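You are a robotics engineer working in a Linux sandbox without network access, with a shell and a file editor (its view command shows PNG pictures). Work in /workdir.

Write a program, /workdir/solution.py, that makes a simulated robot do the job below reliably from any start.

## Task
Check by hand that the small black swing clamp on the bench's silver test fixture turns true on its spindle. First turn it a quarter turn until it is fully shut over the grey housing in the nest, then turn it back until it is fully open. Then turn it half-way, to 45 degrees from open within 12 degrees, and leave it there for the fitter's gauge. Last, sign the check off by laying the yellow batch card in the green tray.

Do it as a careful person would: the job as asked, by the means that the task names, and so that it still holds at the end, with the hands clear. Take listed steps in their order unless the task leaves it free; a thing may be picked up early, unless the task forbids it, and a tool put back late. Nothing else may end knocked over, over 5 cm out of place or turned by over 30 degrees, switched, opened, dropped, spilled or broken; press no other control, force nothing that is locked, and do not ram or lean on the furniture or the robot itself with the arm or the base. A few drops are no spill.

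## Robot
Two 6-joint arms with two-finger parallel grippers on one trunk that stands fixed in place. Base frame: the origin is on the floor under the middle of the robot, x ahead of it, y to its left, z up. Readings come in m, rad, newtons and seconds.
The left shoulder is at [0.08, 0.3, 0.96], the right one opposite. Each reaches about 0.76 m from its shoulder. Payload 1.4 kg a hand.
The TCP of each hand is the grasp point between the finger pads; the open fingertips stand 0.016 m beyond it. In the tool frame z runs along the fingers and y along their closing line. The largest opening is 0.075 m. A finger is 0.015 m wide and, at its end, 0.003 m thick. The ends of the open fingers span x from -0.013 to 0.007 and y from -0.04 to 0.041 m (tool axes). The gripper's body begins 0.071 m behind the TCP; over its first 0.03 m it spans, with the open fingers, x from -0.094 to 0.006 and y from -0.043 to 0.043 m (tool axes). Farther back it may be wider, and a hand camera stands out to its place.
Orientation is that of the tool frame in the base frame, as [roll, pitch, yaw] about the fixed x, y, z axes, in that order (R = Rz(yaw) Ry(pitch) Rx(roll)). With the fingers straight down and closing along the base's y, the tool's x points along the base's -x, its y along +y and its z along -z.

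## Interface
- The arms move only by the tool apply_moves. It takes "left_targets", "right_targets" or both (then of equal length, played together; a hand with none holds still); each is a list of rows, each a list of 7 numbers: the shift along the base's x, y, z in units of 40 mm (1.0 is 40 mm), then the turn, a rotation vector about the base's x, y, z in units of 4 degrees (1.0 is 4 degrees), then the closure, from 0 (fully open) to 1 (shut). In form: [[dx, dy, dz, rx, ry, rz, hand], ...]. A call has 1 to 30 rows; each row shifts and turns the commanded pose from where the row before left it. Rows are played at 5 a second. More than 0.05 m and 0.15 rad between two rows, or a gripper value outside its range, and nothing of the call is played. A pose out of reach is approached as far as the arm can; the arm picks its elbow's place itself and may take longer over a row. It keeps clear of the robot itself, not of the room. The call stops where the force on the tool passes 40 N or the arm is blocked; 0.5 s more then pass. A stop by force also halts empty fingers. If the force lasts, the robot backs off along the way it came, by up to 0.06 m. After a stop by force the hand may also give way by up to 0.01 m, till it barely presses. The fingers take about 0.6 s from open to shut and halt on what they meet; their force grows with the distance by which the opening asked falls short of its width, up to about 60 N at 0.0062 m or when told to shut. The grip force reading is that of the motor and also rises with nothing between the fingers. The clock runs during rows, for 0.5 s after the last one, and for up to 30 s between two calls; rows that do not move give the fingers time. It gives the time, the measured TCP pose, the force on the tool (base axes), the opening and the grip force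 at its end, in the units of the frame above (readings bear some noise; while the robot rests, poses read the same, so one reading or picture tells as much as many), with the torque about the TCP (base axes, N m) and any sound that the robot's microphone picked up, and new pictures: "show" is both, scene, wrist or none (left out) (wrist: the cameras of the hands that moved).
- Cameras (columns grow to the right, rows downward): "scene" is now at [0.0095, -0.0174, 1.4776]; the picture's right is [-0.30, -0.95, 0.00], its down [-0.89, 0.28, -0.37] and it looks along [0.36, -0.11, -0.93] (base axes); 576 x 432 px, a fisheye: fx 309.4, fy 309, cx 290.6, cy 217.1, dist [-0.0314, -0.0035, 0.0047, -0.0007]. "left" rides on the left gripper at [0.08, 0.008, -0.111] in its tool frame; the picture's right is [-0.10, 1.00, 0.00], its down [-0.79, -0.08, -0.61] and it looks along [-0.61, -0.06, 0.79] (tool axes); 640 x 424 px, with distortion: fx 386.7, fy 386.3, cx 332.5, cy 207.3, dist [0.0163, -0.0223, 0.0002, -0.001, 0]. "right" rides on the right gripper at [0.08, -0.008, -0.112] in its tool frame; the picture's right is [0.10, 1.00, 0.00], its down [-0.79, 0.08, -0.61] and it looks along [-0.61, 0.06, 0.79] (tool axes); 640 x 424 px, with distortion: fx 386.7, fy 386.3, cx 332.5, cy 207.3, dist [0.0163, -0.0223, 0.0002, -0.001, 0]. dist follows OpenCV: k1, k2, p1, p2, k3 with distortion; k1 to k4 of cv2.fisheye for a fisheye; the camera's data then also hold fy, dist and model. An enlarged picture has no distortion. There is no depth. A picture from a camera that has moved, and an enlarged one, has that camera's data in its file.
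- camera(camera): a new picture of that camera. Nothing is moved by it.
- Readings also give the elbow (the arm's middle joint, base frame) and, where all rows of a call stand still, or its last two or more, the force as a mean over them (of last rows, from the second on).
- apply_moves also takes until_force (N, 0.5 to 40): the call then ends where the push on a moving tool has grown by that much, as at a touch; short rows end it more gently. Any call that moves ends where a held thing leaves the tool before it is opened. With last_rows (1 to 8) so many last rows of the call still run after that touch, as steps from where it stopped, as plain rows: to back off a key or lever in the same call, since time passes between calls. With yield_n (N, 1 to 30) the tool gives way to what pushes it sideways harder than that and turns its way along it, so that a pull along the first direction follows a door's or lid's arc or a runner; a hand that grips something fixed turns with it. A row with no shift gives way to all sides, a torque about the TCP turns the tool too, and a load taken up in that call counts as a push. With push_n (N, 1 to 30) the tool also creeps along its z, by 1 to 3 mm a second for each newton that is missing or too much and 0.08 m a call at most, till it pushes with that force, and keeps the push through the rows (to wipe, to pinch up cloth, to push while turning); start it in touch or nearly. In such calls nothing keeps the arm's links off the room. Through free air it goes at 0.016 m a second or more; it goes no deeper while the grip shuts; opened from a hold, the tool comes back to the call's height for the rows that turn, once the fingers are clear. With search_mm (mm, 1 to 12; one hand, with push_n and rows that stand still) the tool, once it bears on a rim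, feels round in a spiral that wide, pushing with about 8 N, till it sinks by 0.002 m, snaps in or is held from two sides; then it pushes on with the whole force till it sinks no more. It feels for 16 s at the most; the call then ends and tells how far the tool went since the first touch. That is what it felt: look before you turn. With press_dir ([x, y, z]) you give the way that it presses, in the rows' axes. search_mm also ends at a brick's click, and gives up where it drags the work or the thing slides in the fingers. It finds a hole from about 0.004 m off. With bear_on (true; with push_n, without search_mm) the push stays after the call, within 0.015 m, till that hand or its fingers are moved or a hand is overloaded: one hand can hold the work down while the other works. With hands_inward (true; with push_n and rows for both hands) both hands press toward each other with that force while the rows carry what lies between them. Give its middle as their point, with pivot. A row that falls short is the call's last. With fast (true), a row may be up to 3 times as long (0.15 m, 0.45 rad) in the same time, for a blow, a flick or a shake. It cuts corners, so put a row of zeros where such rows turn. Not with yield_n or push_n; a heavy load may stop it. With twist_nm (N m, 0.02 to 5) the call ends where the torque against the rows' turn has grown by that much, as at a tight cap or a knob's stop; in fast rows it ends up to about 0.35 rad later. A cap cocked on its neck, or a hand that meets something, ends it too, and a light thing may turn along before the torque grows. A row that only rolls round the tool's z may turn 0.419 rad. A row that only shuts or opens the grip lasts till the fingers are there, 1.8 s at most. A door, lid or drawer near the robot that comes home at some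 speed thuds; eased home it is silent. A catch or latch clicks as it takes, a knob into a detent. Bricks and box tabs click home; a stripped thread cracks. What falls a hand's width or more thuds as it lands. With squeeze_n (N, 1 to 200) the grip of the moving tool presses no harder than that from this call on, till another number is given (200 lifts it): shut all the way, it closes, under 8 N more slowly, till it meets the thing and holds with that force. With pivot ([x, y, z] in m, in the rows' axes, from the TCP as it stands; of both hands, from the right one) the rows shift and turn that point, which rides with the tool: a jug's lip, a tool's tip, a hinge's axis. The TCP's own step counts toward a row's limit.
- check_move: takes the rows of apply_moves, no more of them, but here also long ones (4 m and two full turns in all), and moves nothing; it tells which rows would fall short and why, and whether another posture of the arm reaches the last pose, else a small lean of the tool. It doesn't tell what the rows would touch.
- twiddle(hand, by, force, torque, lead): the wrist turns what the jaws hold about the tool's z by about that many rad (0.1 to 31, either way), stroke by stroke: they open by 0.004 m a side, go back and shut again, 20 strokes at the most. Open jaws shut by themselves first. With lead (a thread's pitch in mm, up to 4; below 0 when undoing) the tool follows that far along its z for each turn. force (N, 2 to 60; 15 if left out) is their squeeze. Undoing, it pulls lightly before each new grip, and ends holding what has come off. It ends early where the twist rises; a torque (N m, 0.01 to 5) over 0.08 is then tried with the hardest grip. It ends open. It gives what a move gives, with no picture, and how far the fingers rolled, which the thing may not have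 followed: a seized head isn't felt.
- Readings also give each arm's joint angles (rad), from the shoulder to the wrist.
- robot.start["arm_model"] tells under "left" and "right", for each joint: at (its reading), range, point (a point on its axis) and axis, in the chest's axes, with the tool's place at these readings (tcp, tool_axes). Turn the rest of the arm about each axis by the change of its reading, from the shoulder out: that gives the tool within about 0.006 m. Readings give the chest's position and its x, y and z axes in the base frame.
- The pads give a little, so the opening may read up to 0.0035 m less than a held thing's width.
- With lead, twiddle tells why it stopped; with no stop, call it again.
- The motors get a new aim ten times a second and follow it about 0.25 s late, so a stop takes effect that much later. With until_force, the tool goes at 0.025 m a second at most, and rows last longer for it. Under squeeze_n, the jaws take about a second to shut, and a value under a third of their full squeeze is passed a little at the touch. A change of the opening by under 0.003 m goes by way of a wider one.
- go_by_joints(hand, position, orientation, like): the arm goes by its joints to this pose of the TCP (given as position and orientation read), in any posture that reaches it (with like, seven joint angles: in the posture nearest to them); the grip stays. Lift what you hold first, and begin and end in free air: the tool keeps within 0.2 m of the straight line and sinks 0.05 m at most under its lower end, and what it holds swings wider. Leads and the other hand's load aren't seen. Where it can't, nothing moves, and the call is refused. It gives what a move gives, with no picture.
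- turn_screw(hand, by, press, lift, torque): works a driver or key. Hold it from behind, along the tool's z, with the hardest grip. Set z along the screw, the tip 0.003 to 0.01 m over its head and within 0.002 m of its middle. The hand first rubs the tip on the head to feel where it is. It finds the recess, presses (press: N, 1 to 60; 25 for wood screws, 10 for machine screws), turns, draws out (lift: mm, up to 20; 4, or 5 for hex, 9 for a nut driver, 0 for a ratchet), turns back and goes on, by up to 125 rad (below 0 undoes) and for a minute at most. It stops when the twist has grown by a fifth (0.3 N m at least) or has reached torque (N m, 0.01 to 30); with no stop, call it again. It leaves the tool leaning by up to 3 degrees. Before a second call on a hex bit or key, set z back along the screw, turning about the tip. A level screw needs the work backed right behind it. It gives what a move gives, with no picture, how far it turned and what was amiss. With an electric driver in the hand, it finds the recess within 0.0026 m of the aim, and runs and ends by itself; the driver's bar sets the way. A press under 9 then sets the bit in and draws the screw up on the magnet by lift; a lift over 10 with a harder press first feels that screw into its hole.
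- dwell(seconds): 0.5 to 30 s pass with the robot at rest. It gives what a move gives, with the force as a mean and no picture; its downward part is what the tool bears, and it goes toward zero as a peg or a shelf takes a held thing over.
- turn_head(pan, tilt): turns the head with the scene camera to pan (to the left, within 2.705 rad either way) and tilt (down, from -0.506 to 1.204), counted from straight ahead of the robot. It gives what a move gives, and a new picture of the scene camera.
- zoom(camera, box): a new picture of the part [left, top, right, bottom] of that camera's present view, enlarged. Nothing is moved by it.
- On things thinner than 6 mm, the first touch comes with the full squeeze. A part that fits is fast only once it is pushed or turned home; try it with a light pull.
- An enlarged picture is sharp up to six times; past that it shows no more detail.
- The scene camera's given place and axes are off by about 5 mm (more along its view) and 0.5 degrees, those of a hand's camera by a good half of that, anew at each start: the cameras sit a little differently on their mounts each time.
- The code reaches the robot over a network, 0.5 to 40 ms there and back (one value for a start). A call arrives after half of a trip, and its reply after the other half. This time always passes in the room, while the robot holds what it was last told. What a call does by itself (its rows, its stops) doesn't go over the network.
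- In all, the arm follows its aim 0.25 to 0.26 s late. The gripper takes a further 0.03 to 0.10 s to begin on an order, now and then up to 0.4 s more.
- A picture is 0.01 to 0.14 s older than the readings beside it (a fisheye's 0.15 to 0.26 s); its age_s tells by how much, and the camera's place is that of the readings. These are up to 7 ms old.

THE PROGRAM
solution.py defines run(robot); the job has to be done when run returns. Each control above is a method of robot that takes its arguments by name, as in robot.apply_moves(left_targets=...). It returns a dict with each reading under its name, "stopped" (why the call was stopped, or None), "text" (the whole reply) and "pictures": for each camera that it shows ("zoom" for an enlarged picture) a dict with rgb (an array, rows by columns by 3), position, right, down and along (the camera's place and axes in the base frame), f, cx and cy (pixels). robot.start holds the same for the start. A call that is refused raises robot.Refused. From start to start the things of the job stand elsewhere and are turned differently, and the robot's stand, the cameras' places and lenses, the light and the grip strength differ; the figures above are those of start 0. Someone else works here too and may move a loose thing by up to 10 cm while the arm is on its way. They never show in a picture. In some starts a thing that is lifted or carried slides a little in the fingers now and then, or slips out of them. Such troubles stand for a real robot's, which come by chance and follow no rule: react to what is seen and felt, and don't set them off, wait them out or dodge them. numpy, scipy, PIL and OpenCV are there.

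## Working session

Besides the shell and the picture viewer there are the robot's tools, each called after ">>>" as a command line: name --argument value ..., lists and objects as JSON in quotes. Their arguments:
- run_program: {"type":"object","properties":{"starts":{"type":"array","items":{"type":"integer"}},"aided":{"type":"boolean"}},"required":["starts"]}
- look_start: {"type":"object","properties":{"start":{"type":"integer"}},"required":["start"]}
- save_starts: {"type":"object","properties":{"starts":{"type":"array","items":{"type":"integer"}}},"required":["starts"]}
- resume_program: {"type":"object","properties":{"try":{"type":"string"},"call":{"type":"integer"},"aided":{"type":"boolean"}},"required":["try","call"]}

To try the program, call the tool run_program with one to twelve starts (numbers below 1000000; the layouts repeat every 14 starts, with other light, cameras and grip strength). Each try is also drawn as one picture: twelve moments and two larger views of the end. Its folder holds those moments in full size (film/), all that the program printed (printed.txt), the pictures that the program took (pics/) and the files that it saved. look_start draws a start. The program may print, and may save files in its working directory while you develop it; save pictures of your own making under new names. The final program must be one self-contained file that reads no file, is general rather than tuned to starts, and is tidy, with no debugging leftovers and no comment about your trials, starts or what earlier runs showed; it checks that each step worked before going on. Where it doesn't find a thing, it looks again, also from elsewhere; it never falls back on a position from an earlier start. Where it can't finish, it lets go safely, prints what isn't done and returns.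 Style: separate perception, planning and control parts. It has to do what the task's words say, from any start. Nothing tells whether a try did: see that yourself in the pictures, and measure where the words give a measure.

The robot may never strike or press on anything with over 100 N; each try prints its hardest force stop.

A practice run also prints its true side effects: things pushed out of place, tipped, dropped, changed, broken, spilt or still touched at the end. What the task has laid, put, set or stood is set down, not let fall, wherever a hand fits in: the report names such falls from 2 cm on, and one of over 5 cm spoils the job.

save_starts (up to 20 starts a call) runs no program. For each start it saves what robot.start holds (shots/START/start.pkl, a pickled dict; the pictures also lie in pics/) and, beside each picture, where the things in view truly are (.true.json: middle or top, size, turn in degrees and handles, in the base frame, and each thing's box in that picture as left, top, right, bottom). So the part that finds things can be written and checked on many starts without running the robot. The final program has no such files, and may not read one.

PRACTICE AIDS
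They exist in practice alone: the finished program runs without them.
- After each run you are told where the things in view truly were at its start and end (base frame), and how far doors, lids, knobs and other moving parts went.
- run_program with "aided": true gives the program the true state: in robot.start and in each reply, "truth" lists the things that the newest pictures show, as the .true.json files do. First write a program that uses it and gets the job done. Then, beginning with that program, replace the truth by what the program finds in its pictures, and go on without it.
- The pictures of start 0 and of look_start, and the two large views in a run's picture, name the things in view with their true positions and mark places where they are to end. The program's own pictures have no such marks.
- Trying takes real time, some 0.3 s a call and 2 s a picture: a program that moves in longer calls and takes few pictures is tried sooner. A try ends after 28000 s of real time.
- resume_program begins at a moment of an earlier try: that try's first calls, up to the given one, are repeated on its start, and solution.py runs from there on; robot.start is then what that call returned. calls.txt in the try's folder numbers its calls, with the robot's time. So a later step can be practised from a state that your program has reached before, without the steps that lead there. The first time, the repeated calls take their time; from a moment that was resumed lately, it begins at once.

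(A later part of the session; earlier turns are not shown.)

```bash
cd /workdir; ls runs | tail -20; wc -l dev/*.py; cat dev/mk.sh
```

```text
021_start5
022_start20
022_start21
022_start22
022_start23
022_start24
022_start25
022_start26
022_start27
022_start28
022_start29
022_start30
022_start31
026_start20
026_start21
026_start22
026_start25
026_start26
026_start28
026_start29
   129 dev/base.py
    63 dev/dbg.py
    23 dev/dv.py
    98 dev/e1.py
   247 dev/e2.py
    11 dev/e3.py
    17 dev/e4.py
    19 dev/e5.py
    35 dev/e6.py
     9 dev/e7.py
     6 dev/ed.py
   111 dev/fit.py
    15 dev/mont.py
    13 dev/odd.py
   145 dev/p1_head.py
   265 dev/p2_see.py
   195 dev/p3_eyes.py
   284 dev/p4_plan.py
   446 dev/p5_ctl.py
    21 dev/t1.py
    15 dev/t10.py
     8 dev/t11.py
    17 dev/t12.py
    30 dev/t13.py
     5 dev/t14.py
    18 dev/t15.py
     6 dev/t16.py
    12 dev/t2.py
    27 dev/t3.py
    16 dev/t4.py
     7 dev/t5.py
    24 dev/t6.py
    19 dev/t7.py
    20 dev/t8.py
    11 dev/t9.py
  2387 total
#!/bin/bash
cd /workdir/dev
cat p1_head.py p2_see.py p3_eyes.py p4_plan.py p5_ctl.py > /workdir/solution.py
[ -n "$1" ] && sed "s/@MODE@/$1/" dbg.py >> /workdir/solution.py
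python3 -m py_compile /workdir/solution.py
```

```bash
cd /workdir; cat dev/p5_ctl.py
```

```text
# =============================================================================
# Control
# =============================================================================


class Setback(Exception):
    """Something was not as expected; the step may be tried afresh."""


class Arm:
    """One soft arm: keeps track of the commanded pose, which the measured one trails."""

    def __init__(self, robot, side):
        self.robot, self.side = robot, side
        self.kinematics = Kinematics(robot.start, side)
        self.read(robot.start)
        self.camera = HandCamera(robot, self)
        self.command, self.opening = self.pose, min(self.width, JAW_SPAN)

    def read(self, reply):
        axes = Rotation.from_euler("xyz", reply[self.side + "_orientation"]).as_matrix()
        self.pose = Pose(np.array(reply[self.side + "_position"]), axes)
        self.angles = np.array(reply[self.side + "_joint angles"])[self.kinematics.joints]
        self.width = reply[self.side + "_width"]
        self.torque = np.array(reply[self.side + "_wrist_torque"])

    def follow(self, path, step=0.03, turn=7.0, rest=1, **options):
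        """Command (pose, opening) pairs in rows of at most this step and turn, then rest."""
        rows = []
        for pose, opening in path:
            shift, twist = pose.p - self.command.p, np.degrees(turn_between(self.command.R, pose.R))
            count = int(np.ceil(max(np.linalg.norm(shift) / step, np.linalg.norm(twist) / turn, 1)))
            for width in np.linspace(self.opening, opening, count + 1)[1:]:
                rows.append([*(shift / 0.04 / count), *(twist / 4 / count), np.clip(1 - width / JAW_SPAN, 0, 1)])
            self.command, self.opening = pose, opening
        rows = np.array(rows + [[0] * 6 + rows[-1][6:]] * rest)
        fell_short = False
        for chunk in np.array_split(rows, -(-len(rows) // 30)):
            reply = self.robot.apply_moves(**{self.side + "_targets": chunk.tolist()}, **options)
            self.read(reply)
            if reply["stopped"]:
                self.command = self.pose
                raise Setback(f"the {self.side} arm was stopped: {reply['stopped']}")
            fell_short |= "as far as the arm can" in reply["text"]
        if fell_short:
            self.command = self.pose

    def move(self, *poses, **options):
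        self.follow([(pose, self.opening) for pose in poses], **options)

    def shift(self, by, **options):
        self.move(self.command.shifted(by), **options)

    def set_jaws(self, opening, squeeze=None):
        options = {"squeeze_n": squeeze} if squeeze else {}
        self.follow([(self.command, opening)], rest=4, **options)

    def travel(self, goal, opening=None, step=0.03):
        """Go through free air with the joints turning evenly."""
        angles = self.kinematics.solve(goal)
        if angles is None:
            raise Setback(f"a pose is out of the {self.side} arm's reach")
        count = int(abs(angles - self.angles).max() / 0.06) + 2
        poses = [self.kinematics.forward(a)[0] for a in np.linspace(self.angles, angles, count)[1:-1]]
        self.follow([(pose, self.opening if opening is None else opening) for pose in poses + [goal]], step)
        if np.linalg.norm(goal.p - self.command.p) > 0.01:
            self.move(goal, step=0.015)

    def reach(self, goal, tolerance=0.002, tries=4, step=0.008):
        """Bring the measured pose to the goal, leading the command by what the arm trails."""
        for _ in range(tries):
            self.move(Pose(self.command.p + goal.p - self.pose.p, goal.R @ self.pose.R.T @ self.command.R),
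                      step=step, turn=3.5)
            if np.linalg.norm(goal.p - self.pose.p) < tolerance:
                break
        return np.linalg.norm(goal.p - self.pose.p)

    def rest(self):
        """Rise clear of the things on the bench and draw aside."""
        goal = rest_pose(self.kinematics)
        if np.linalg.norm(goal.p - self.pose.p) < 0.03:
            return
        rise = goal.p[2] - 0.045 - self.command.p[2]
        if rise > 0.01:
            inward = -spin(self.kinematics.azimuth(self.command.p))[:, 0]
            risen = [self.command.shifted(rise * UP + drawn * inward) for drawn in (0, 0.02, 0.04, 0.06)]
            self.move(next(filter(self.kinematics.reaches, risen), risen[-1]), step=0.02)
        self.travel(goal)


class ClampHand:
    """Turns the clamp in strokes, and checks each with the head camera."""

    STANDOFF, SQUEEZE = 0.085, 40
    STOP_TORQUE = {SHUT: 0.7, OPEN: 0.45}

    def __init__(self, eyes, arm, open_clamp):
        self.eyes, self.arm, self.open_clamp = eyes, arm, open_clamp
        self.angle, self.post, self.dip = OPEN, open_clamp.p, GRIP_DIPS[0]

    def standoff(self, yaw, distance=STANDOFF, above=0.008):
        return grip_pose(self.post, yaw, self.angle, yaw, self.dip).backed(distance).shifted(above * UP)

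    def circle_to(self, yaw, opening, distance=STANDOFF):
        start = bearing(self.arm.command.R[:, 2])
        yaws = np.linspace(start, yaw, int(abs(yaw - start) / 5) + 2)[1:]
        self.arm.follow([(self.standoff(y, distance), opening) for y in yaws])

    def sight(self, within):
        """Locate the post with the hand's camera."""
        expected = Pose(self.post, spin(self.angle) @ self.open_clamp.R)
        for _ in range(2):
            seen = self.arm.camera.find(clamp_model(self.angle), expected, within, least=0.55)
            if seen:
                self.post = seen.p
                return
        raise Setback("the hand's camera does not see the clamp")

    def come_near(self):
        """Come up to the clamp from a little below, since the hand's camera looks upward."""
        for aside, above in ((0, -0.02), (-15, -0.04), (15, 0.0)):
            yaw = self.arm.kinematics.azimuth(self.post) + aside
            try:
                self.arm.travel(self.standoff(yaw, 0.115, above), 0.066)
                self.sight(0.06)
                self.arm.move(self.standoff(yaw, 0.075, -0.015), step=0.012)
                self.sight(0.03)
                return
            except Setback as setback:
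                print("Trying again:", setback)
        raise Unfinished("the hand does not find its way to the clamp")

    def take_hold(self, stroke):
        arm, self.dip = self.arm, stroke.dip

        def grip():
            return grip_pose(self.post, self.open_clamp.heading + self.angle, self.angle,
                             stroke.yaw, stroke.dip, stroke.by_ends)

        self.circle_to(stroke.yaw, 0.066 if stroke.by_ends else 0.04)
        arm.move(grip().backed(0.065).shifted(-0.01 * UP), step=0.008)
        self.sight(0.03)
        arm.reach(grip().backed(0.048), tries=2)
        self.sight(0.012)
        arm.reach(grip().backed(0.03))
        # The nearly straight elbow overshoots unless the last stretch is slow.
        if not arm.kinematics.reaches(grip()) or arm.reach(grip(), tolerance=0.004, tries=3, step=0.002) > 0.007:
            raise Setback("the hand does not get to the clamp's tab")
        arm.set_jaws(0, self.SQUEEZE)
        self.check_hold(stroke)

    def check_hold(self, stroke):
        if abs(self.arm.width - (TAB_LENGTH if stroke.by_ends else TAB_THICKNESS)) > 0.006:
            raise Setback("the clamp's tab is not in the fingers")

    def swing(self, start, end):
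        """Carry the tab round the spindle, which sinks as it shuts, as far as the arm reaches."""
        hand = self.arm.command
        angles = np.linspace(start, end, int(abs(end - start) / 2.5) + 2)[1:]
        path = [hand.swung(self.post, a - start).shifted(UP * (clamp_lift(a) - clamp_lift(start))) for a in angles]
        while path and not self.arm.kinematics.reaches(path[-1]):
            path.pop()
        self.arm.move(hand, *path, rest=2)

    def turn_home(self, stroke, stop):
        """Turn on in small steps until the stop is felt; True if it was."""
        way = 1 if stop == SHUT else -1
        angle = way * max(way * stroke.end - 6, way * stroke.start)
        self.swing(stroke.start, angle)
        while way * (angle - stroke.end) < 16:
            self.swing(angle, angle + 2 * way)
            angle += 2 * way
            if -way * self.arm.torque[2] > self.STOP_TORQUE[stop] and way * (angle - stroke.end) > -1:
                return True
        return False

    def let_go(self, opening):
        """Open and back off, rising, since the arm droops as it draws in."""
        self.arm.set_jaws(opening)
        hand = self.arm.command
        distance = max(self.STANDOFF - (self.post - hand.p) @ hand.R[:, 2], 0.02)
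        self.arm.move(hand.backed(0.003).shifted(0.012 * UP), hand.backed(0.012).shifted(0.022 * UP),
                      hand.backed(distance).shifted(0.022 * UP), step=0.006)

    def inspect(self):
        """Swing the hand out of the head camera's way and read the clamp's angle."""
        side = -np.sign(self.arm.kinematics.shoulder[1])
        for aside, distance in ((38, 0.1), (45, 0.16)):
            self.circle_to(self.arm.kinematics.azimuth(self.post) + side * aside, self.arm.opening, distance)
            angle = self.eyes.clamp_angle(self.open_clamp)
            if angle is not None:
                return angle
        raise Unfinished("the clamp's angle cannot be seen")

    def turn_to(self, goal):
        for _ in range(8):
            stroke = plan_stroke(self.arm.kinematics, self.post, self.open_clamp.heading, self.angle, goal)
            if stroke is None:
                break
            at_stop = False
            try:
                self.take_hold(stroke)
                if goal != HALF_WAY and abs(stroke.end - goal) < 1:
                    at_stop = self.turn_home(stroke, goal)
                else:
                    self.swing(stroke.start, stroke.end)
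            except Setback as setback:
                print("Trying again:", setback)
            finally:
                self.let_go(0.066 if stroke.by_ends else 0.04)
            self.angle = self.inspect()
            if abs(self.angle - goal) < 5 and (at_stop or goal == HALF_WAY):
                print(f"The clamp stands at {self.angle:.0f} degrees from open.")
                return
        raise Unfinished(f"the clamp did not get to {goal:.0f} degrees")


class CardHands:
    """Slides the card over the bench's edge, pinches it there and lays it in the tray."""

    PRESS, SQUEEZE = 0.007, 20

    def __init__(self, eyes, arms):
        self.eyes, self.arms = eyes, arms

    def sight(self, arm, expected, within):
        seen = arm.camera.find(CARD, expected, within, least=0.4)
        if not seen:
            raise Setback("the card is not where it was")
        return seen

    def check_unmoved(self, card, by_hand):
        """Ask the head camera, or, if the arm hides the card from it, the less exact one on the hand."""
        by_head = self.eyes.card_near(card)
        if np.linalg.norm(((by_head or by_hand).p - card.p) * LEVEL) > (0.005 if by_head else 0.025):
            raise Setback("the card has been moved")

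    def press(self, arm, goal):
        """Lower the shut fingers until they stall on the card, then a little more."""
        arm.reach(goal.shifted(0.005 * UP), tries=1)
        for _ in range(8):
            before = arm.pose.p[2]
            arm.shift(-0.004 * UP)
            if before - arm.pose.p[2] < 0.0015 and arm.pose.p[2] < goal.p[2] + 0.006:
                arm.shift(-(self.PRESS - 0.003) * UP)
                return
        raise Setback("the fingers did not meet the card")

    def drag(self, arm, card, edge, point, shift):
        """Draw the card along under the fingers that press on the point, watching it."""
        start, goal, length = arm.pose.p, card.p + shift, np.linalg.norm(shift)
        short, slip = min(0.04, length / 2), 0.015
        for _ in range(16):
            seen = self.eyes.card_near(card)
            if seen and np.linalg.norm(seen.p - card.p) > slip:
                break
            if seen:
                card, short, slip = seen, 0, 0.015
            left, before = (goal - card.p) * LEVEL, arm.pose.p
            way = left / (np.linalg.norm(left) + 1e-9)
            spare = edge.local(point + before - start)[0] - FINGER_INSET
            step = min(left @ shift / length - short, spare / max(-way @ edge.R[:, 0], 0.1), 0.04)
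            if (step < 0.002 or np.linalg.norm(before - start) > 1.5 * length + 0.015
                    or np.linalg.norm(arm.command.p - before) > 0.07):
                break
            arm.shift(way * step, step=0.006)
            card = card.shifted((arm.pose.p - before) * LEVEL)
            slip += 0.4 * np.linalg.norm(arm.pose.p - before)

    def slide(self, survey, shift):
        card, tray, edge = survey
        point = press_point(card, edge, shift)
        plans = [(*press_pose(arm.kinematics, point, shift, tray), arm) for arm in self.arms]
        _, pose, arm = max(plans, key=lambda plan: plan[0])
        if pose is None:
            raise Unfinished("the card is out of reach")
        arm.travel(pose.shifted(HOVER * UP), PINCH_OPENING)
        arm.camera.take()
        arm.follow([(pose.shifted(0.05 * UP), 0)], step=0.015, rest=4, squeeze_n=self.SQUEEZE)
        seen = self.sight(arm, card, 0.05)
        try:
            arm.reach(pose.shifted(seen.p - card.p + 0.018 * UP), tries=1)
            seen = self.sight(arm, seen, 0.02)
            self.check_unmoved(card, seen)
            self.press(arm, pose.shifted(seen.p - card.p))
            self.drag(arm, card, edge, point, shift)
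            # Take the strain out of the arm, or it would spring ahead as it lifts.
            arm.shift((arm.pose.p - arm.command.p) * LEVEL, step=0.006)
        finally:
            arm.shift(0.05 * UP, step=0.01)

    def pinch(self, arm, card, edge):
        """Shut the fingers on the overhang.

        Gives the card's pose in the tool frame, and the offset that takes places
        from the head camera's frame to that of the arm's readings.
        """
        pose, outward = pinch_pose(arm.kinematics, card, edge), -edge.R[:, 0]
        clear = outward * (overhang(card, edge) - 0.005)
        arm.travel(pose.shifted(clear + HOVER * UP), PINCH_OPENING)
        arm.move(pose.shifted(clear + 0.06 * UP), step=0.015)
        seen = self.sight(arm, card, 0.045)
        offset = seen.p - card.p
        try:
            for short in (clear, 0.01 * outward):
                arm.reach(pose.shifted(offset + short), tolerance=0.004, tries=2)
                self.check_unmoved(card, seen)
                hand = self.eyes.hand_near(arm.pose.shifted(-offset), arm.width)
                if hand:
                    offset = arm.pose.p - hand.p
            arm.reach(pose.shifted(offset), tolerance=0.003, tries=3)
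        except Setback:
            arm.move(Pose(np.r_[(pose.p + offset + clear)[:2], arm.command.p[2]], pose.R), step=0.008)
            raise
        held = pinched(Pose(card.p + offset, spin(seen.heading)), arm.pose)
        arm.set_jaws(0, self.SQUEEZE)
        return held, offset

    def check_load(self, arm, held, offset):
        """The card's pose in the tool frame, updated if the head camera sees it in the fingers."""
        self.eyes.look()
        hand = arm.pose.shifted(-offset)
        card = self.eyes.held_card(hand, held)
        if card:
            return in_jaws(hand.relative(card))
        if self.eyes.lying_card() or not arm.camera.sees_held_card():
            raise Setback("the card is not in the fingers")
        return held

    def carry(self, arm, tray, held, offset):
        """Bring the card over the tray; the path on which to lay it down."""
        lookout = arm.command
        for _ in range(6):
            held = self.check_load(arm, held, offset)
            tray = self.eyes.tray(tray) or tray
            if self.eyes.tray_has_moved(tray):
                arm.move(Pose(np.r_[lookout.p[:2], arm.command.p[2]], lookout.R), step=0.015, turn=4)
                continue
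            lay = plan_lay(arm.kinematics, held, tray.shifted(offset))
            if lay is None:
                raise Setback("the card does not fit into the tray from here")
            above = lay.path[0][0].shifted(0.055 * UP)
            if np.linalg.norm(above.p - arm.pose.p) < 0.02 and np.linalg.norm(turn_between(above.R, arm.pose.R)) < 0.3:
                return lay.path
            arm.shift(UP * max(above.p[2] - arm.command.p[2], 0), step=0.01)
            arm.move(above, step=0.015, turn=4)
        raise Setback("the hand does not get over the tray")

    def lay(self, arm, path):
        """Lower the card until its far edge bears, then let it slide off the lower finger."""
        try:
            arm.reach(path[0][0].shifted(0.025 * UP), tries=1)
            lead = arm.command.p - arm.pose.p
            arm.follow([(pose.shifted(lead), opening) for pose, opening in path], step=0.003, turn=2)
        finally:
            hand = arm.command
            away = hand.shifted(-0.012 * spin(bearing(hand.R[:, 2]))[:, 0] + 0.008 * UP)
            arm.follow([(away, LAY_OPENING), (away.backed(0.03), LAY_OPENING)], step=0.004)
            arm.move(away.backed(0.08), step=0.01)

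    def transfer(self, arm, survey):
        """Pinch the card and lay it in the tray; failing that, back on the bench."""
        card, tray, edge = survey
        held, offset = self.pinch(arm, card, edge)
        lifted = arm.command.shifted(0.065 * UP + 0.02 * edge.R[:, 0])
        lookout = lifted.shifted(0.02 * UP + 0.05 * edge.R[:, 0])
        spot = np.r_[lookout.backed(-TIP).p[:2], card.p[2] + offset[2]]
        way_back = lay_path(spot, bearing(lookout.R[:, 2]), 90 * np.sign(lookout.R[2, 1]), held)
        try:
            # The robot takes it for a loss when the fingers shut further in the lift; the cameras tell.
            with suppress(Setback):
                arm.move(lifted, step=0.008)
            arm.move(lookout, step=0.008)
            path = self.carry(arm, tray, held, offset)
        except Setback:
            self.eyes.look()
            if not self.eyes.lying_card():
                arm.move(way_back[0][0].shifted(0.055 * UP), step=0.015, turn=4)
                self.lay(arm, way_back)
            raise
        self.lay(arm, path)

    def put_in_tray(self):
        for _ in range(12):
            for arm in self.arms:
                arm.rest()
            survey = self.eyes.survey()
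            if not survey.card or not survey.tray:
                raise Unfinished("the card or the tray cannot be found")
            if lies_in(survey.card, survey.tray):
                print("The card lies in the tray.")
                return
            if not survey.edge:
                raise Unfinished("the card does not lie flat by the bench's edge")
            plans = [(*plan_pick(arm.kinematics, *survey), arm) for arm in self.arms]
            _, slides, arm = min(plans, key=lambda plan: plan[0])
            if slides is None:
                raise Unfinished("there is no free way for the card to the bench's edge and into the tray")
            try:
                if slides:
                    self.slide(survey, slides[0])
                else:
                    self.transfer(arm, survey)
            except Setback as setback:
                print("Trying again:", setback)
        raise Unfinished("the card did not get into the tray")


# =============================================================================
# The job
# =============================================================================


def check_clamp(eyes, arms, to_do):
    open_clamp = eyes.find_clamp()
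    if open_clamp is None:
        raise Unfinished("the clamp cannot be found")
    arm = min(arms, key=lambda arm: np.linalg.norm(arm.kinematics.shoulder - open_clamp.p))
    hand = ClampHand(eyes, arm, open_clamp)
    hand.come_near()
    for goal in (SHUT, OPEN, HALF_WAY):
        hand.turn_to(goal)
        to_do.pop(0)


def withdraw(arms):
    for arm in arms:
        try:
            arm.rest()
        except Setback as setback:
            print("An arm stays where it is, as", setback)


def run(robot):
    to_do = ["shut the clamp", "open the clamp", "set the clamp half-way", "lay the card in the tray"]
    eyes, arms = Eyes(robot), [Arm(robot, side) for side in ("left", "right")]
    try:
        withdraw(arms)
        if not eyes.survey().card or eyes.bench is None:
            raise Unfinished("no card is seen lying on the bench")
        check_clamp(eyes, arms, to_do)
        CardHands(eyes, arms).put_in_tray()
        print("Done.")
    except (Unfinished, Setback, robot.Refused) as trouble:
        withdraw(arms)
        print(f"Stopped, as {trouble}. Not done: {', '.join(to_do)}.")
```

```bash
cd /workdir; cat dev/p1_head.py dev/p2_see.py
```

```text
"""Check the swing clamp on the test fixture by hand, then sign off with the batch card.

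The clamp lies at the end of the arm's reach, so the hand comes in level and
turns it in strokes, holding its tab by the ends or by the faces. The card is
wider than the jaws and lies flat, so it is slid over the bench's edge, pinched
there and let down into the tray.

Lengths are in metres and angles in degrees, in the base frame unless noted.
"""
from collections import namedtuple
from contextlib import suppress

import cv2
import numpy as np
from scipy.optimize import least_squares
from scipy.spatial.transform import Rotation


class Unfinished(Exception):
    """A step could not be done."""


# =============================================================================
# Geometry and the shapes of the things
# =============================================================================

UP = np.array([0.0, 0.0, 1.0])
LEVEL = 1 - UP              # keeps the level part of a vector


def rotation(vector):
    return cv2.Rodrigues(np.asarray(vector, float))[0]


def turn_between(start, end):
    """Rotation vector (rad) that takes one set of axes to another."""
    return Rotation.from_matrix(end @ start.T).as_rotvec()


def spin(angle):
    return rotation(UP * np.radians(angle))


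def bearing(vector):
    return np.degrees(np.arctan2(vector[1], vector[0]))


def wrap(angle, period=360.0):
    return (angle + period / 2) % period - period / 2


def tool_axes(yaw, dip, roll=0.0):
    """Fingers pointing toward yaw and down by dip; unrolled, they close level."""
    return spin(yaw) @ rotation([0, np.radians(90 + dip), 0]) @ spin(roll)


class Pose(namedtuple("Pose", "p R")):
    """A frame: its origin, and its axes as columns."""

    def place(self, points):
        return np.asarray(points) @ self.R.T + self.p

    def local(self, points):
        return (np.asarray(points) - self.p) @ self.R

    def relative(self, other):
        return Pose(self.local(other.p), self.R.T @ other.R)

    def shifted(self, by):
        return Pose(self.p + by, self.R)

    def backed(self, by):
        return self.shifted(-by * self.R[:, 2])

    def swung(self, centre, angle):
        return Pose(centre + spin(angle) @ (self.p - centre), spin(angle) @ self.R)

    @property
    def heading(self):
        return bearing(self.R[:, 0])

    @property
    def tilt(self):
        return np.degrees(np.arccos(min(1.0, abs(self.R[2, 2]))))


def rectangle(size, z=0.0):
    return np.array([(i * size[0] / 2, j * size[1] / 2, z)
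                     for i, j in ((1, 1), (-1, 1), (-1, -1), (1, -1))])


def drum(x, radius, low, high):
    return np.array([(x + radius * np.cos(a), radius * np.sin(a), z)
                     for a in np.arange(24) * np.pi / 12 for z in (low, high)])


def bevelled(low, high, bevel):
    corners = np.array([(i, j, k) for i in (0, 1) for j in (0, 1) for k in (0, 1)])
    return np.vstack([np.where(corners, high - inset, low + inset)
                      for inset in bevel * (1 - np.eye(3))])


JAW_SPAN = 0.075            # largest opening
TIP = 0.016                 # fingertips beyond the TCP
CARD_SIZE = (0.127, 0.076)
TRAY_SIZE = (0.26, 0.19)
TRAY_HEIGHT, TRAY_FLOOR, TRAY_WALL = 0.045, 0.005, 0.008
CLAMP_ABOVE_BENCH = 0.165   # top of the clamp's post
CLAMP_LIFT = 0.010          # of the open clamp's arm above the post
CLAMP_STROKE = 0.008        # by which it sinks as it shuts
TAB_MIDDLE, TAB_LENGTH, TAB_THICKNESS = 0.008, 0.040, 0.008
OPEN, HALF_WAY, SHUT = 0.0, 45.0, 90.0

# A model is a list of convex parts, each a colour and its vertices.
CARD = [("yellow", rectangle(CARD_SIZE))]
TRAY = [("green", np.vstack([rectangle(TRAY_SIZE, TRAY_HEIGHT),
                             rectangle(np.subtract(TRAY_SIZE, 0.012))]))]


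def clamp_lift(angle):
    return CLAMP_LIFT - CLAMP_STROKE * np.clip(angle / SHUT, 0, 1)


def clamp_model(angle):
    """The clamp at this angle from open: origin on top of its post, x along its arm."""
    z = clamp_lift(angle)
    tab = bevelled(np.array([TAB_MIDDLE - TAB_LENGTH / 2, -TAB_THICKNESS / 2, z + 0.008]),
                   np.array([TAB_MIDDLE + TAB_LENGTH / 2, TAB_THICKNESS / 2, z + 0.0315]), 0.0015)
    arm = np.array([(x, side * half, z + h)
                    for x, half in ((-0.012, 0.010), (0.028, 0.010), (0.054, 0.007))
                    for side in (-1, 1) for h in (0, 0.009)])
    return [("black", tab), ("silver", arm),
            ("black", drum(0, 0.0055, 0, z)), ("silver", drum(0, 0.009, -0.024, 0)),
            ("yellow", drum(0.044, 0.0045, z - 0.0035, z)),
            ("yellow", drum(0.044, 0.004, z + 0.009, z + 0.012))]


def finger_model(opening, colour="black"):
    """The ends of both fingers, in the tool frame."""
    end = ((0.005, 0, TIP), (0.005, 0.002, TIP), (-0.008, 0, TIP),
           (0.007, 0, -0.008), (0.007, 0.006, -0.008), (-0.024, 0, -0.008))
    return [(colour, np.array([(x, side * (opening / 2 + y), z) for x, y, z in end]))
            for side in (-1, 1)]


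# =============================================================================
# Perception
# =============================================================================

GREY, YELLOW, GREEN = range(3)
# The layer in which a part's outline shows, and the sign of the step outward.
CONTRAST = {"black": (GREY, 1), "silver": (GREY, 0), "colourless": (YELLOW, 1),
            "yellow": (YELLOW, -1), "green": (GREEN, -1)}

Outline = namedtuple("Outline", "points pixels normals layers signs")
Match = namedtuple("Match", "pose quality")


def project(picture, points):
    offsets = np.atleast_2d(points) - picture["position"]
    x, y, z = (offsets @ picture[axis] for axis in ("right", "down", "along"))
    if picture.get("model") == "fisheye":
        radius = np.hypot(x, y) + 1e-9
        angle = np.arctan2(radius, z)
        gain = angle * np.polyval([*picture["dist"][::-1], 1], angle ** 2) / radius
        a, b = x * gain, y * gain
    else:
        k1, k2, p1, p2, k3 = picture.get("dist", np.zeros(5))
        x, y = x / z, y / z
        r2 = x * x + y * y
        gain = np.polyval([k3, k2, k1, 1], np.minimum(r2, 2.0))
        a = x * gain + 2 * p1 * x * y + p2 * (r2 + 2 * x * x)
        b = y * gain + 2 * p2 * x * y + p1 * (r2 + 2 * y * y)
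    return np.c_[picture["cx"] + picture["f"] * a,
                 picture["cy"] + picture.get("fy", picture["f"]) * b]


def rays(picture, pixels):
    lens = np.array([[picture["f"], 0, picture["cx"]],
                     [0, picture.get("fy", picture["f"]), picture["cy"]], [0, 0, 1]])
    lib = cv2.fisheye if picture.get("model") == "fisheye" else cv2
    flat = lib.undistortPoints(np.array(pixels, float).reshape(-1, 1, 2), lens,
                               np.array(picture.get("dist", np.zeros(5)), float))[:, 0]
    return flat[:, :1] * picture["right"] + flat[:, 1:] * picture["down"] + picture["along"]


def level(height):
    return Pose(UP * height, np.eye(3))


def on_plane(picture, pixels, plane):
    """Where the pixels' rays meet the x-y plane of a frame, in that frame."""
    eye, directions = plane.local(picture["position"]), rays(picture, pixels) @ plane.R
    return eye - directions * eye[2] / directions[:, 2:]


def slid_onto(plane, picture, pose):
    """The pose, moved along the line of sight onto the x-y plane of a frame."""
    return Pose(plane.place(on_plane(picture, project(picture, pose.p), plane)[0]), pose.R)


def white_balance(picture):
    """Gains that take out the colour cast, most things in the middle of the view being grey."""
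    rows, columns = picture["rgb"].shape[:2]
    pixels = picture["rgb"][rows // 8:rows * 5 // 8, columns // 4:columns * 3 // 4].reshape(-1, 3)
    pixels = pixels[(pixels.min(1) > 40) & (pixels.max(1) < 250)].astype(float)
    return np.median(pixels.mean(1, keepdims=True) / pixels, 0) if len(pixels) else np.ones(3)


def balanced(picture, gains):
    return dict(picture, rgb=np.clip(np.rint(picture["rgb"] * gains), 0, 255).astype(np.uint8))


def colour_layers(picture, blur):
    red, green, blue = cv2.split(cv2.GaussianBlur(picture["rgb"].astype(np.float32), (0, 0), blur))
    return (red + green + blue) / 3, (red + green) / 2 - blue, green - (red + blue) / 2


def sample(image, pixels):
    pixels = pixels.astype(np.float32)
    return cv2.remap(image, pixels[..., 0], pixels[..., 1], cv2.INTER_LINEAR,
                     borderMode=cv2.BORDER_REPLICATE)


def in_picture(picture, pixels, margin=3):
    rows, columns = picture["rgb"].shape[:2]
    return ((pixels > margin) & (pixels < np.array([columns, rows]) - 1 - margin)).all(-1)


def outside_by(polygon, points):
    """How far points lie outside a convex, counter-clockwise polygon (inside: below 0)."""
    sides = np.roll(polygon, -1, 0) - polygon
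    normals = np.c_[sides[:, 1], -sides[:, 0]] / (np.linalg.norm(sides, axis=1)[:, None] + 1e-12)
    return ((points[..., None, :] - polygon) * normals).sum(-1).max(-1)


def outline(picture, model, pose, spacing):
    """Points along the visible outlines of a model whose parts are stacked along its z."""
    eye = pose.local(picture["position"])[2]
    hulls = []
    for colour, vertices in model:
        pixels = project(picture, pose.place(vertices))
        order = cv2.convexHull(pixels.astype(np.float32), returnPoints=False)[:, 0]
        heights = vertices[:, 2]
        depth = abs(np.clip(eye, heights.min(), heights.max()) - eye) + 1e-3 * abs(heights.mean() - eye)
        hulls.append((colour, vertices[order], pixels[order], depth))
    pieces = []
    for colour, corners, polygon, depth in hulls:
        sides = np.roll(polygon, -1, 0) - polygon
        lengths = np.linalg.norm(sides, axis=1)
        ends = np.r_[0, np.cumsum(lengths)]
        steps = np.arange(spacing / 2, ends[-1], max(spacing, ends[-1] / 250))
        side = np.searchsorted(ends, steps) - 1
        share = ((steps - ends[side]) / lengths[side])[:, None]
        points = corners[side] * (1 - share) + np.roll(corners, -1, 0)[side] * share
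        pixels = project(picture, pose.place(points))
        normals = np.c_[sides[side, 1], -sides[side, 0]] / lengths[side, None]
        layer, sign = CONTRAST[colour]
        signs = np.full(len(steps), sign)
        seen = in_picture(picture, pixels)
        for other_colour, _, other, other_depth in hulls:
            if other_depth < depth:
                seen &= outside_by(other, pixels) > 1
            elif colour == "silver" and other_colour == "black":
                signs[outside_by(other, pixels + 2 * normals) < 0] = -1
        pieces.append([a[seen] for a in (points, pixels, normals, np.full(len(steps), layer), signs)])
    return Outline(*map(np.concatenate, zip(*pieces)))


def search(picture, model, guesses, span, blur=2.0, count=1):
    """Slide the guessed poses over the picture by up to span pixels; the best places first."""
    layers = colour_layers(picture, blur)
    scale = 0.3 * blur / (cv2.GaussianBlur(layers[GREY], (0, 0), blur) + 15)
    slopes = [[np.pad(cv2.Sobel(layer, cv2.CV_32F, 1 - k, k) * scale, span) for k in (0, 1)]
              for layer in layers]
    best, which = np.full((span + 1, span + 1), -1.0), np.zeros((span + 1, span + 1), int)
    for index, guess in enumerate(guesses):
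        edge = outline(picture, model, guess, 4.0)
        clear = edge.signs != 0
        score = np.zeros(best.shape, np.float32)
        for (u, v), normal, layer, sign in zip(np.rint(edge.pixels[clear]).astype(int),
                                               *(a[clear] for a in edge[2:])):
            window = np.s_[v:v + 2 * span + 1:2, u:u + 2 * span + 1:2]
            along_u, along_v = slopes[layer]
            nu, nv = map(float, sign * normal)
            score += np.clip(nu * along_u[window] + nv * along_v[window], -0.4, 0.4)
        score /= max(clear.sum(), 20)
        which[score > best] = index
        best = np.maximum(best, score)
    found = []
    for _ in range(count):
        row, column = np.unravel_index(best.argmax(), best.shape)
        guess = guesses[which[row, column]]
        ray = rays(picture, project(picture, guess.p) + [2 * column - span, 2 * row - span])[0]
        depth = (guess.p - picture["position"]) @ picture["along"]
        found.append(Pose(picture["position"] + ray * depth, guess.R))
        best[max(row - 10, 0):row + 11, max(column - 10, 0):column + 11] = -1
    return found


def nearest_edges(layers, edge, reach):
    """For each outline point, the best edge within reach pixels across it, and its strength."""
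    steps = np.arange(-reach - 1, reach + 1.01, 0.5)
    across = edge.pixels[:, None] + steps[:, None] * edge.normals[:, None]
    profiles = np.array([sample(layer, across) for layer in layers])
    rows = np.arange(len(across))
    profile = profiles[edge.layers, rows] / (profiles[GREY].mean(1)[:, None] + 15)
    slope, steps = profile[:, 4:] - profile[:, :-4], steps[2:-2]
    slope = np.where(edge.signs[:, None] == 0, abs(slope), slope * edge.signs[:, None])
    peak = np.clip((slope * np.exp(-0.5 * (steps / reach) ** 2)).argmax(1), 1, len(steps) - 2)
    before, at, after = (slope[rows, peak + k] for k in (-1, 0, 1))
    between = np.clip(0.5 * (before - after) / np.minimum(before - 2 * at + after, -1e-6), -1, 1)
    return edge.pixels + (steps[peak] + 0.5 * between)[:, None] * edge.normals, at


def fit(picture, model, guess, tilt, heading=30.0, place=(0.1, 0.1, 0.1), reaches=(8, 6, 4, 3, 2, 2)):
    """Fit a model's outlines to the picture's edges.

    tilt, heading and place say how far the guess may be off. The quality is the
    share of the outline that ends up on a clear edge, less if little is in view.
    """
    layers = colour_layers(picture, 0.8)
    spread = np.r_[place, np.radians([tilt, tilt, heading])]

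    def pose_at(change):
        change = change * spread
        return Pose(guess.p + change[:3], rotation([*change[3:5], 0]) @ rotation(UP * change[5]) @ guess.R)

    def misses(change):
        return ((project(picture, pose_at(change).place(edge.points)) - hits) * edge.normals).sum(1)

    change = np.zeros(6)
    for reach in reaches:
        edge = outline(picture, model, pose_at(change), 3.0)
        if np.count_nonzero(edge.signs) < 12:
            return Match(guess, 0.0)
        hits, strength = nearest_edges(layers, edge, reach)
        weights = np.clip(strength / 0.2, 0, 1) * np.where(edge.signs == 0, 0.5, 1)
        soft = reach / 4

        def residuals(change):
            miss = misses(change)
            return np.r_[weights * np.sign(miss) * soft * np.sqrt(np.log1p((miss / soft) ** 2)), change]

        change = least_squares(residuals, change, x_scale="jac", max_nfev=12).x
    good = (abs(misses(change)) < 1.5) & (strength > 0.08)
    pose = pose_at(change)
    in_view = in_picture(picture, project(picture, pose.place(np.vstack([part for _, part in model])))).mean()
    return Match(pose, good[edge.signs != 0].mean() * min(2 * in_view, 1))


def variants(picture, pose, turns=(0,), distances=(1,)):
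    """The pose turned a little, and nearer and farther along the line of sight."""
    eye = picture["position"]
    return [Pose(eye + (pose.p - eye) * distance, spin(turn) @ pose.R)
            for turn in turns for distance in distances]


def blobs(picture, colour):
    """Convex outlines of the patches of a colour, the largest first, and how full they are."""
    hue, saturation, value = cv2.split(cv2.cvtColor(cv2.blur(picture["rgb"], (3, 3)), cv2.COLOR_RGB2HSV))
    low, high = {"yellow": (21, 38), "green": (50, 85)}[colour]
    mask = ((hue >= low) & (hue <= high) & (saturation > 60) & (value > 35)).astype(np.uint8)
    contours = cv2.findContours(cv2.morphologyEx(mask, cv2.MORPH_CLOSE, np.ones((5, 5))),
                                cv2.RETR_EXTERNAL, cv2.CHAIN_APPROX_NONE)[0]
    return [c[:, 0] for c in sorted(contours, key=cv2.contourArea, reverse=True) if cv2.contourArea(c) > 100]


def rectangles(picture, colour, plane, size, slack):
    """Patches of a colour that have about this size if they lie in the plane; the likeliest first."""
    found = []
    for blob in blobs(picture, colour):
        flat = on_plane(picture, blob, plane)[:, :2].astype(np.float32)
        middle, sides, angle = cv2.minAreaRect(flat)
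        misfit = abs(np.sort(sides)[::-1] / size - 1).max()
        pose = Pose(plane.place([*middle, 0]), plane.R @ spin(angle + 90 * (sides[0] < sides[1])))
        ahead = (pose.p - picture["position"]) @ picture["along"]
        if misfit < slack and 0 < ahead and np.hypot(*pose.p[:2]) < 0.95:
            found.append((misfit + 1 - cv2.contourArea(flat) / np.prod(sides), pose))
    return [pose for _, pose in sorted(found, key=lambda item: item[0])]


def bench_edge(picture, card):
    """The bench's front edge near the card, as a frame whose x points onto the bench."""
    grey, yellow, green = colour_layers(picture, 1.0)
    shades = np.dstack([np.log(grey + 10), yellow / (grey + 10), green / (grey + 10)])
    around = card.place(drum(0, 0.085, 0, 0))
    around = project(picture, around[around[:, 0] > card.p[0]])
    bench = np.median(sample(shades, around[None])[0], axis=0)
    inward, along = np.arange(0.06, -0.40, -0.001), np.arange(-0.16, 0.16, 0.004)
    grid = np.stack([*np.meshgrid(inward, along), np.zeros((len(along), len(inward)))], -1)
    best = (0.0, None)
    for angle in np.arange(-12, 12.1, 0.75):
        frame = Pose(card.p, spin(angle))
        pixels = project(picture, frame.place(grid.reshape(-1, 3))).reshape(*grid.shape[:2], 2)
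        strips = sample(shades, pixels) - bench
        on_bench = (abs(strips) < (0.25, 0.09, 0.06)).all(-1) & in_picture(picture, pixels)
        plain = (abs(strips) < (0.9, 0.3, 0.1)).all(-1) & in_picture(picture, pixels)
        counted = on_bench[:, :-7] & plain[:, 7:]
        drop = np.where(counted, strips[:, :-7, 0] - strips[:, 7:, 0], 0)
        steep = np.flatnonzero((drop > 0.08).sum(0) > 0.7 * np.maximum(counted.sum(0), 25))
        if len(steep):
            near = steep[steep < steep[0] + 10]
            step = drop[:, near].sum(0)
            if step.sum() > best[0]:
                distance = np.average(inward[near] - 0.0035, weights=step ** 2)
                best = (step.sum(), Pose(frame.place([distance, 0, 0]), frame.R))
    return best[1]
```

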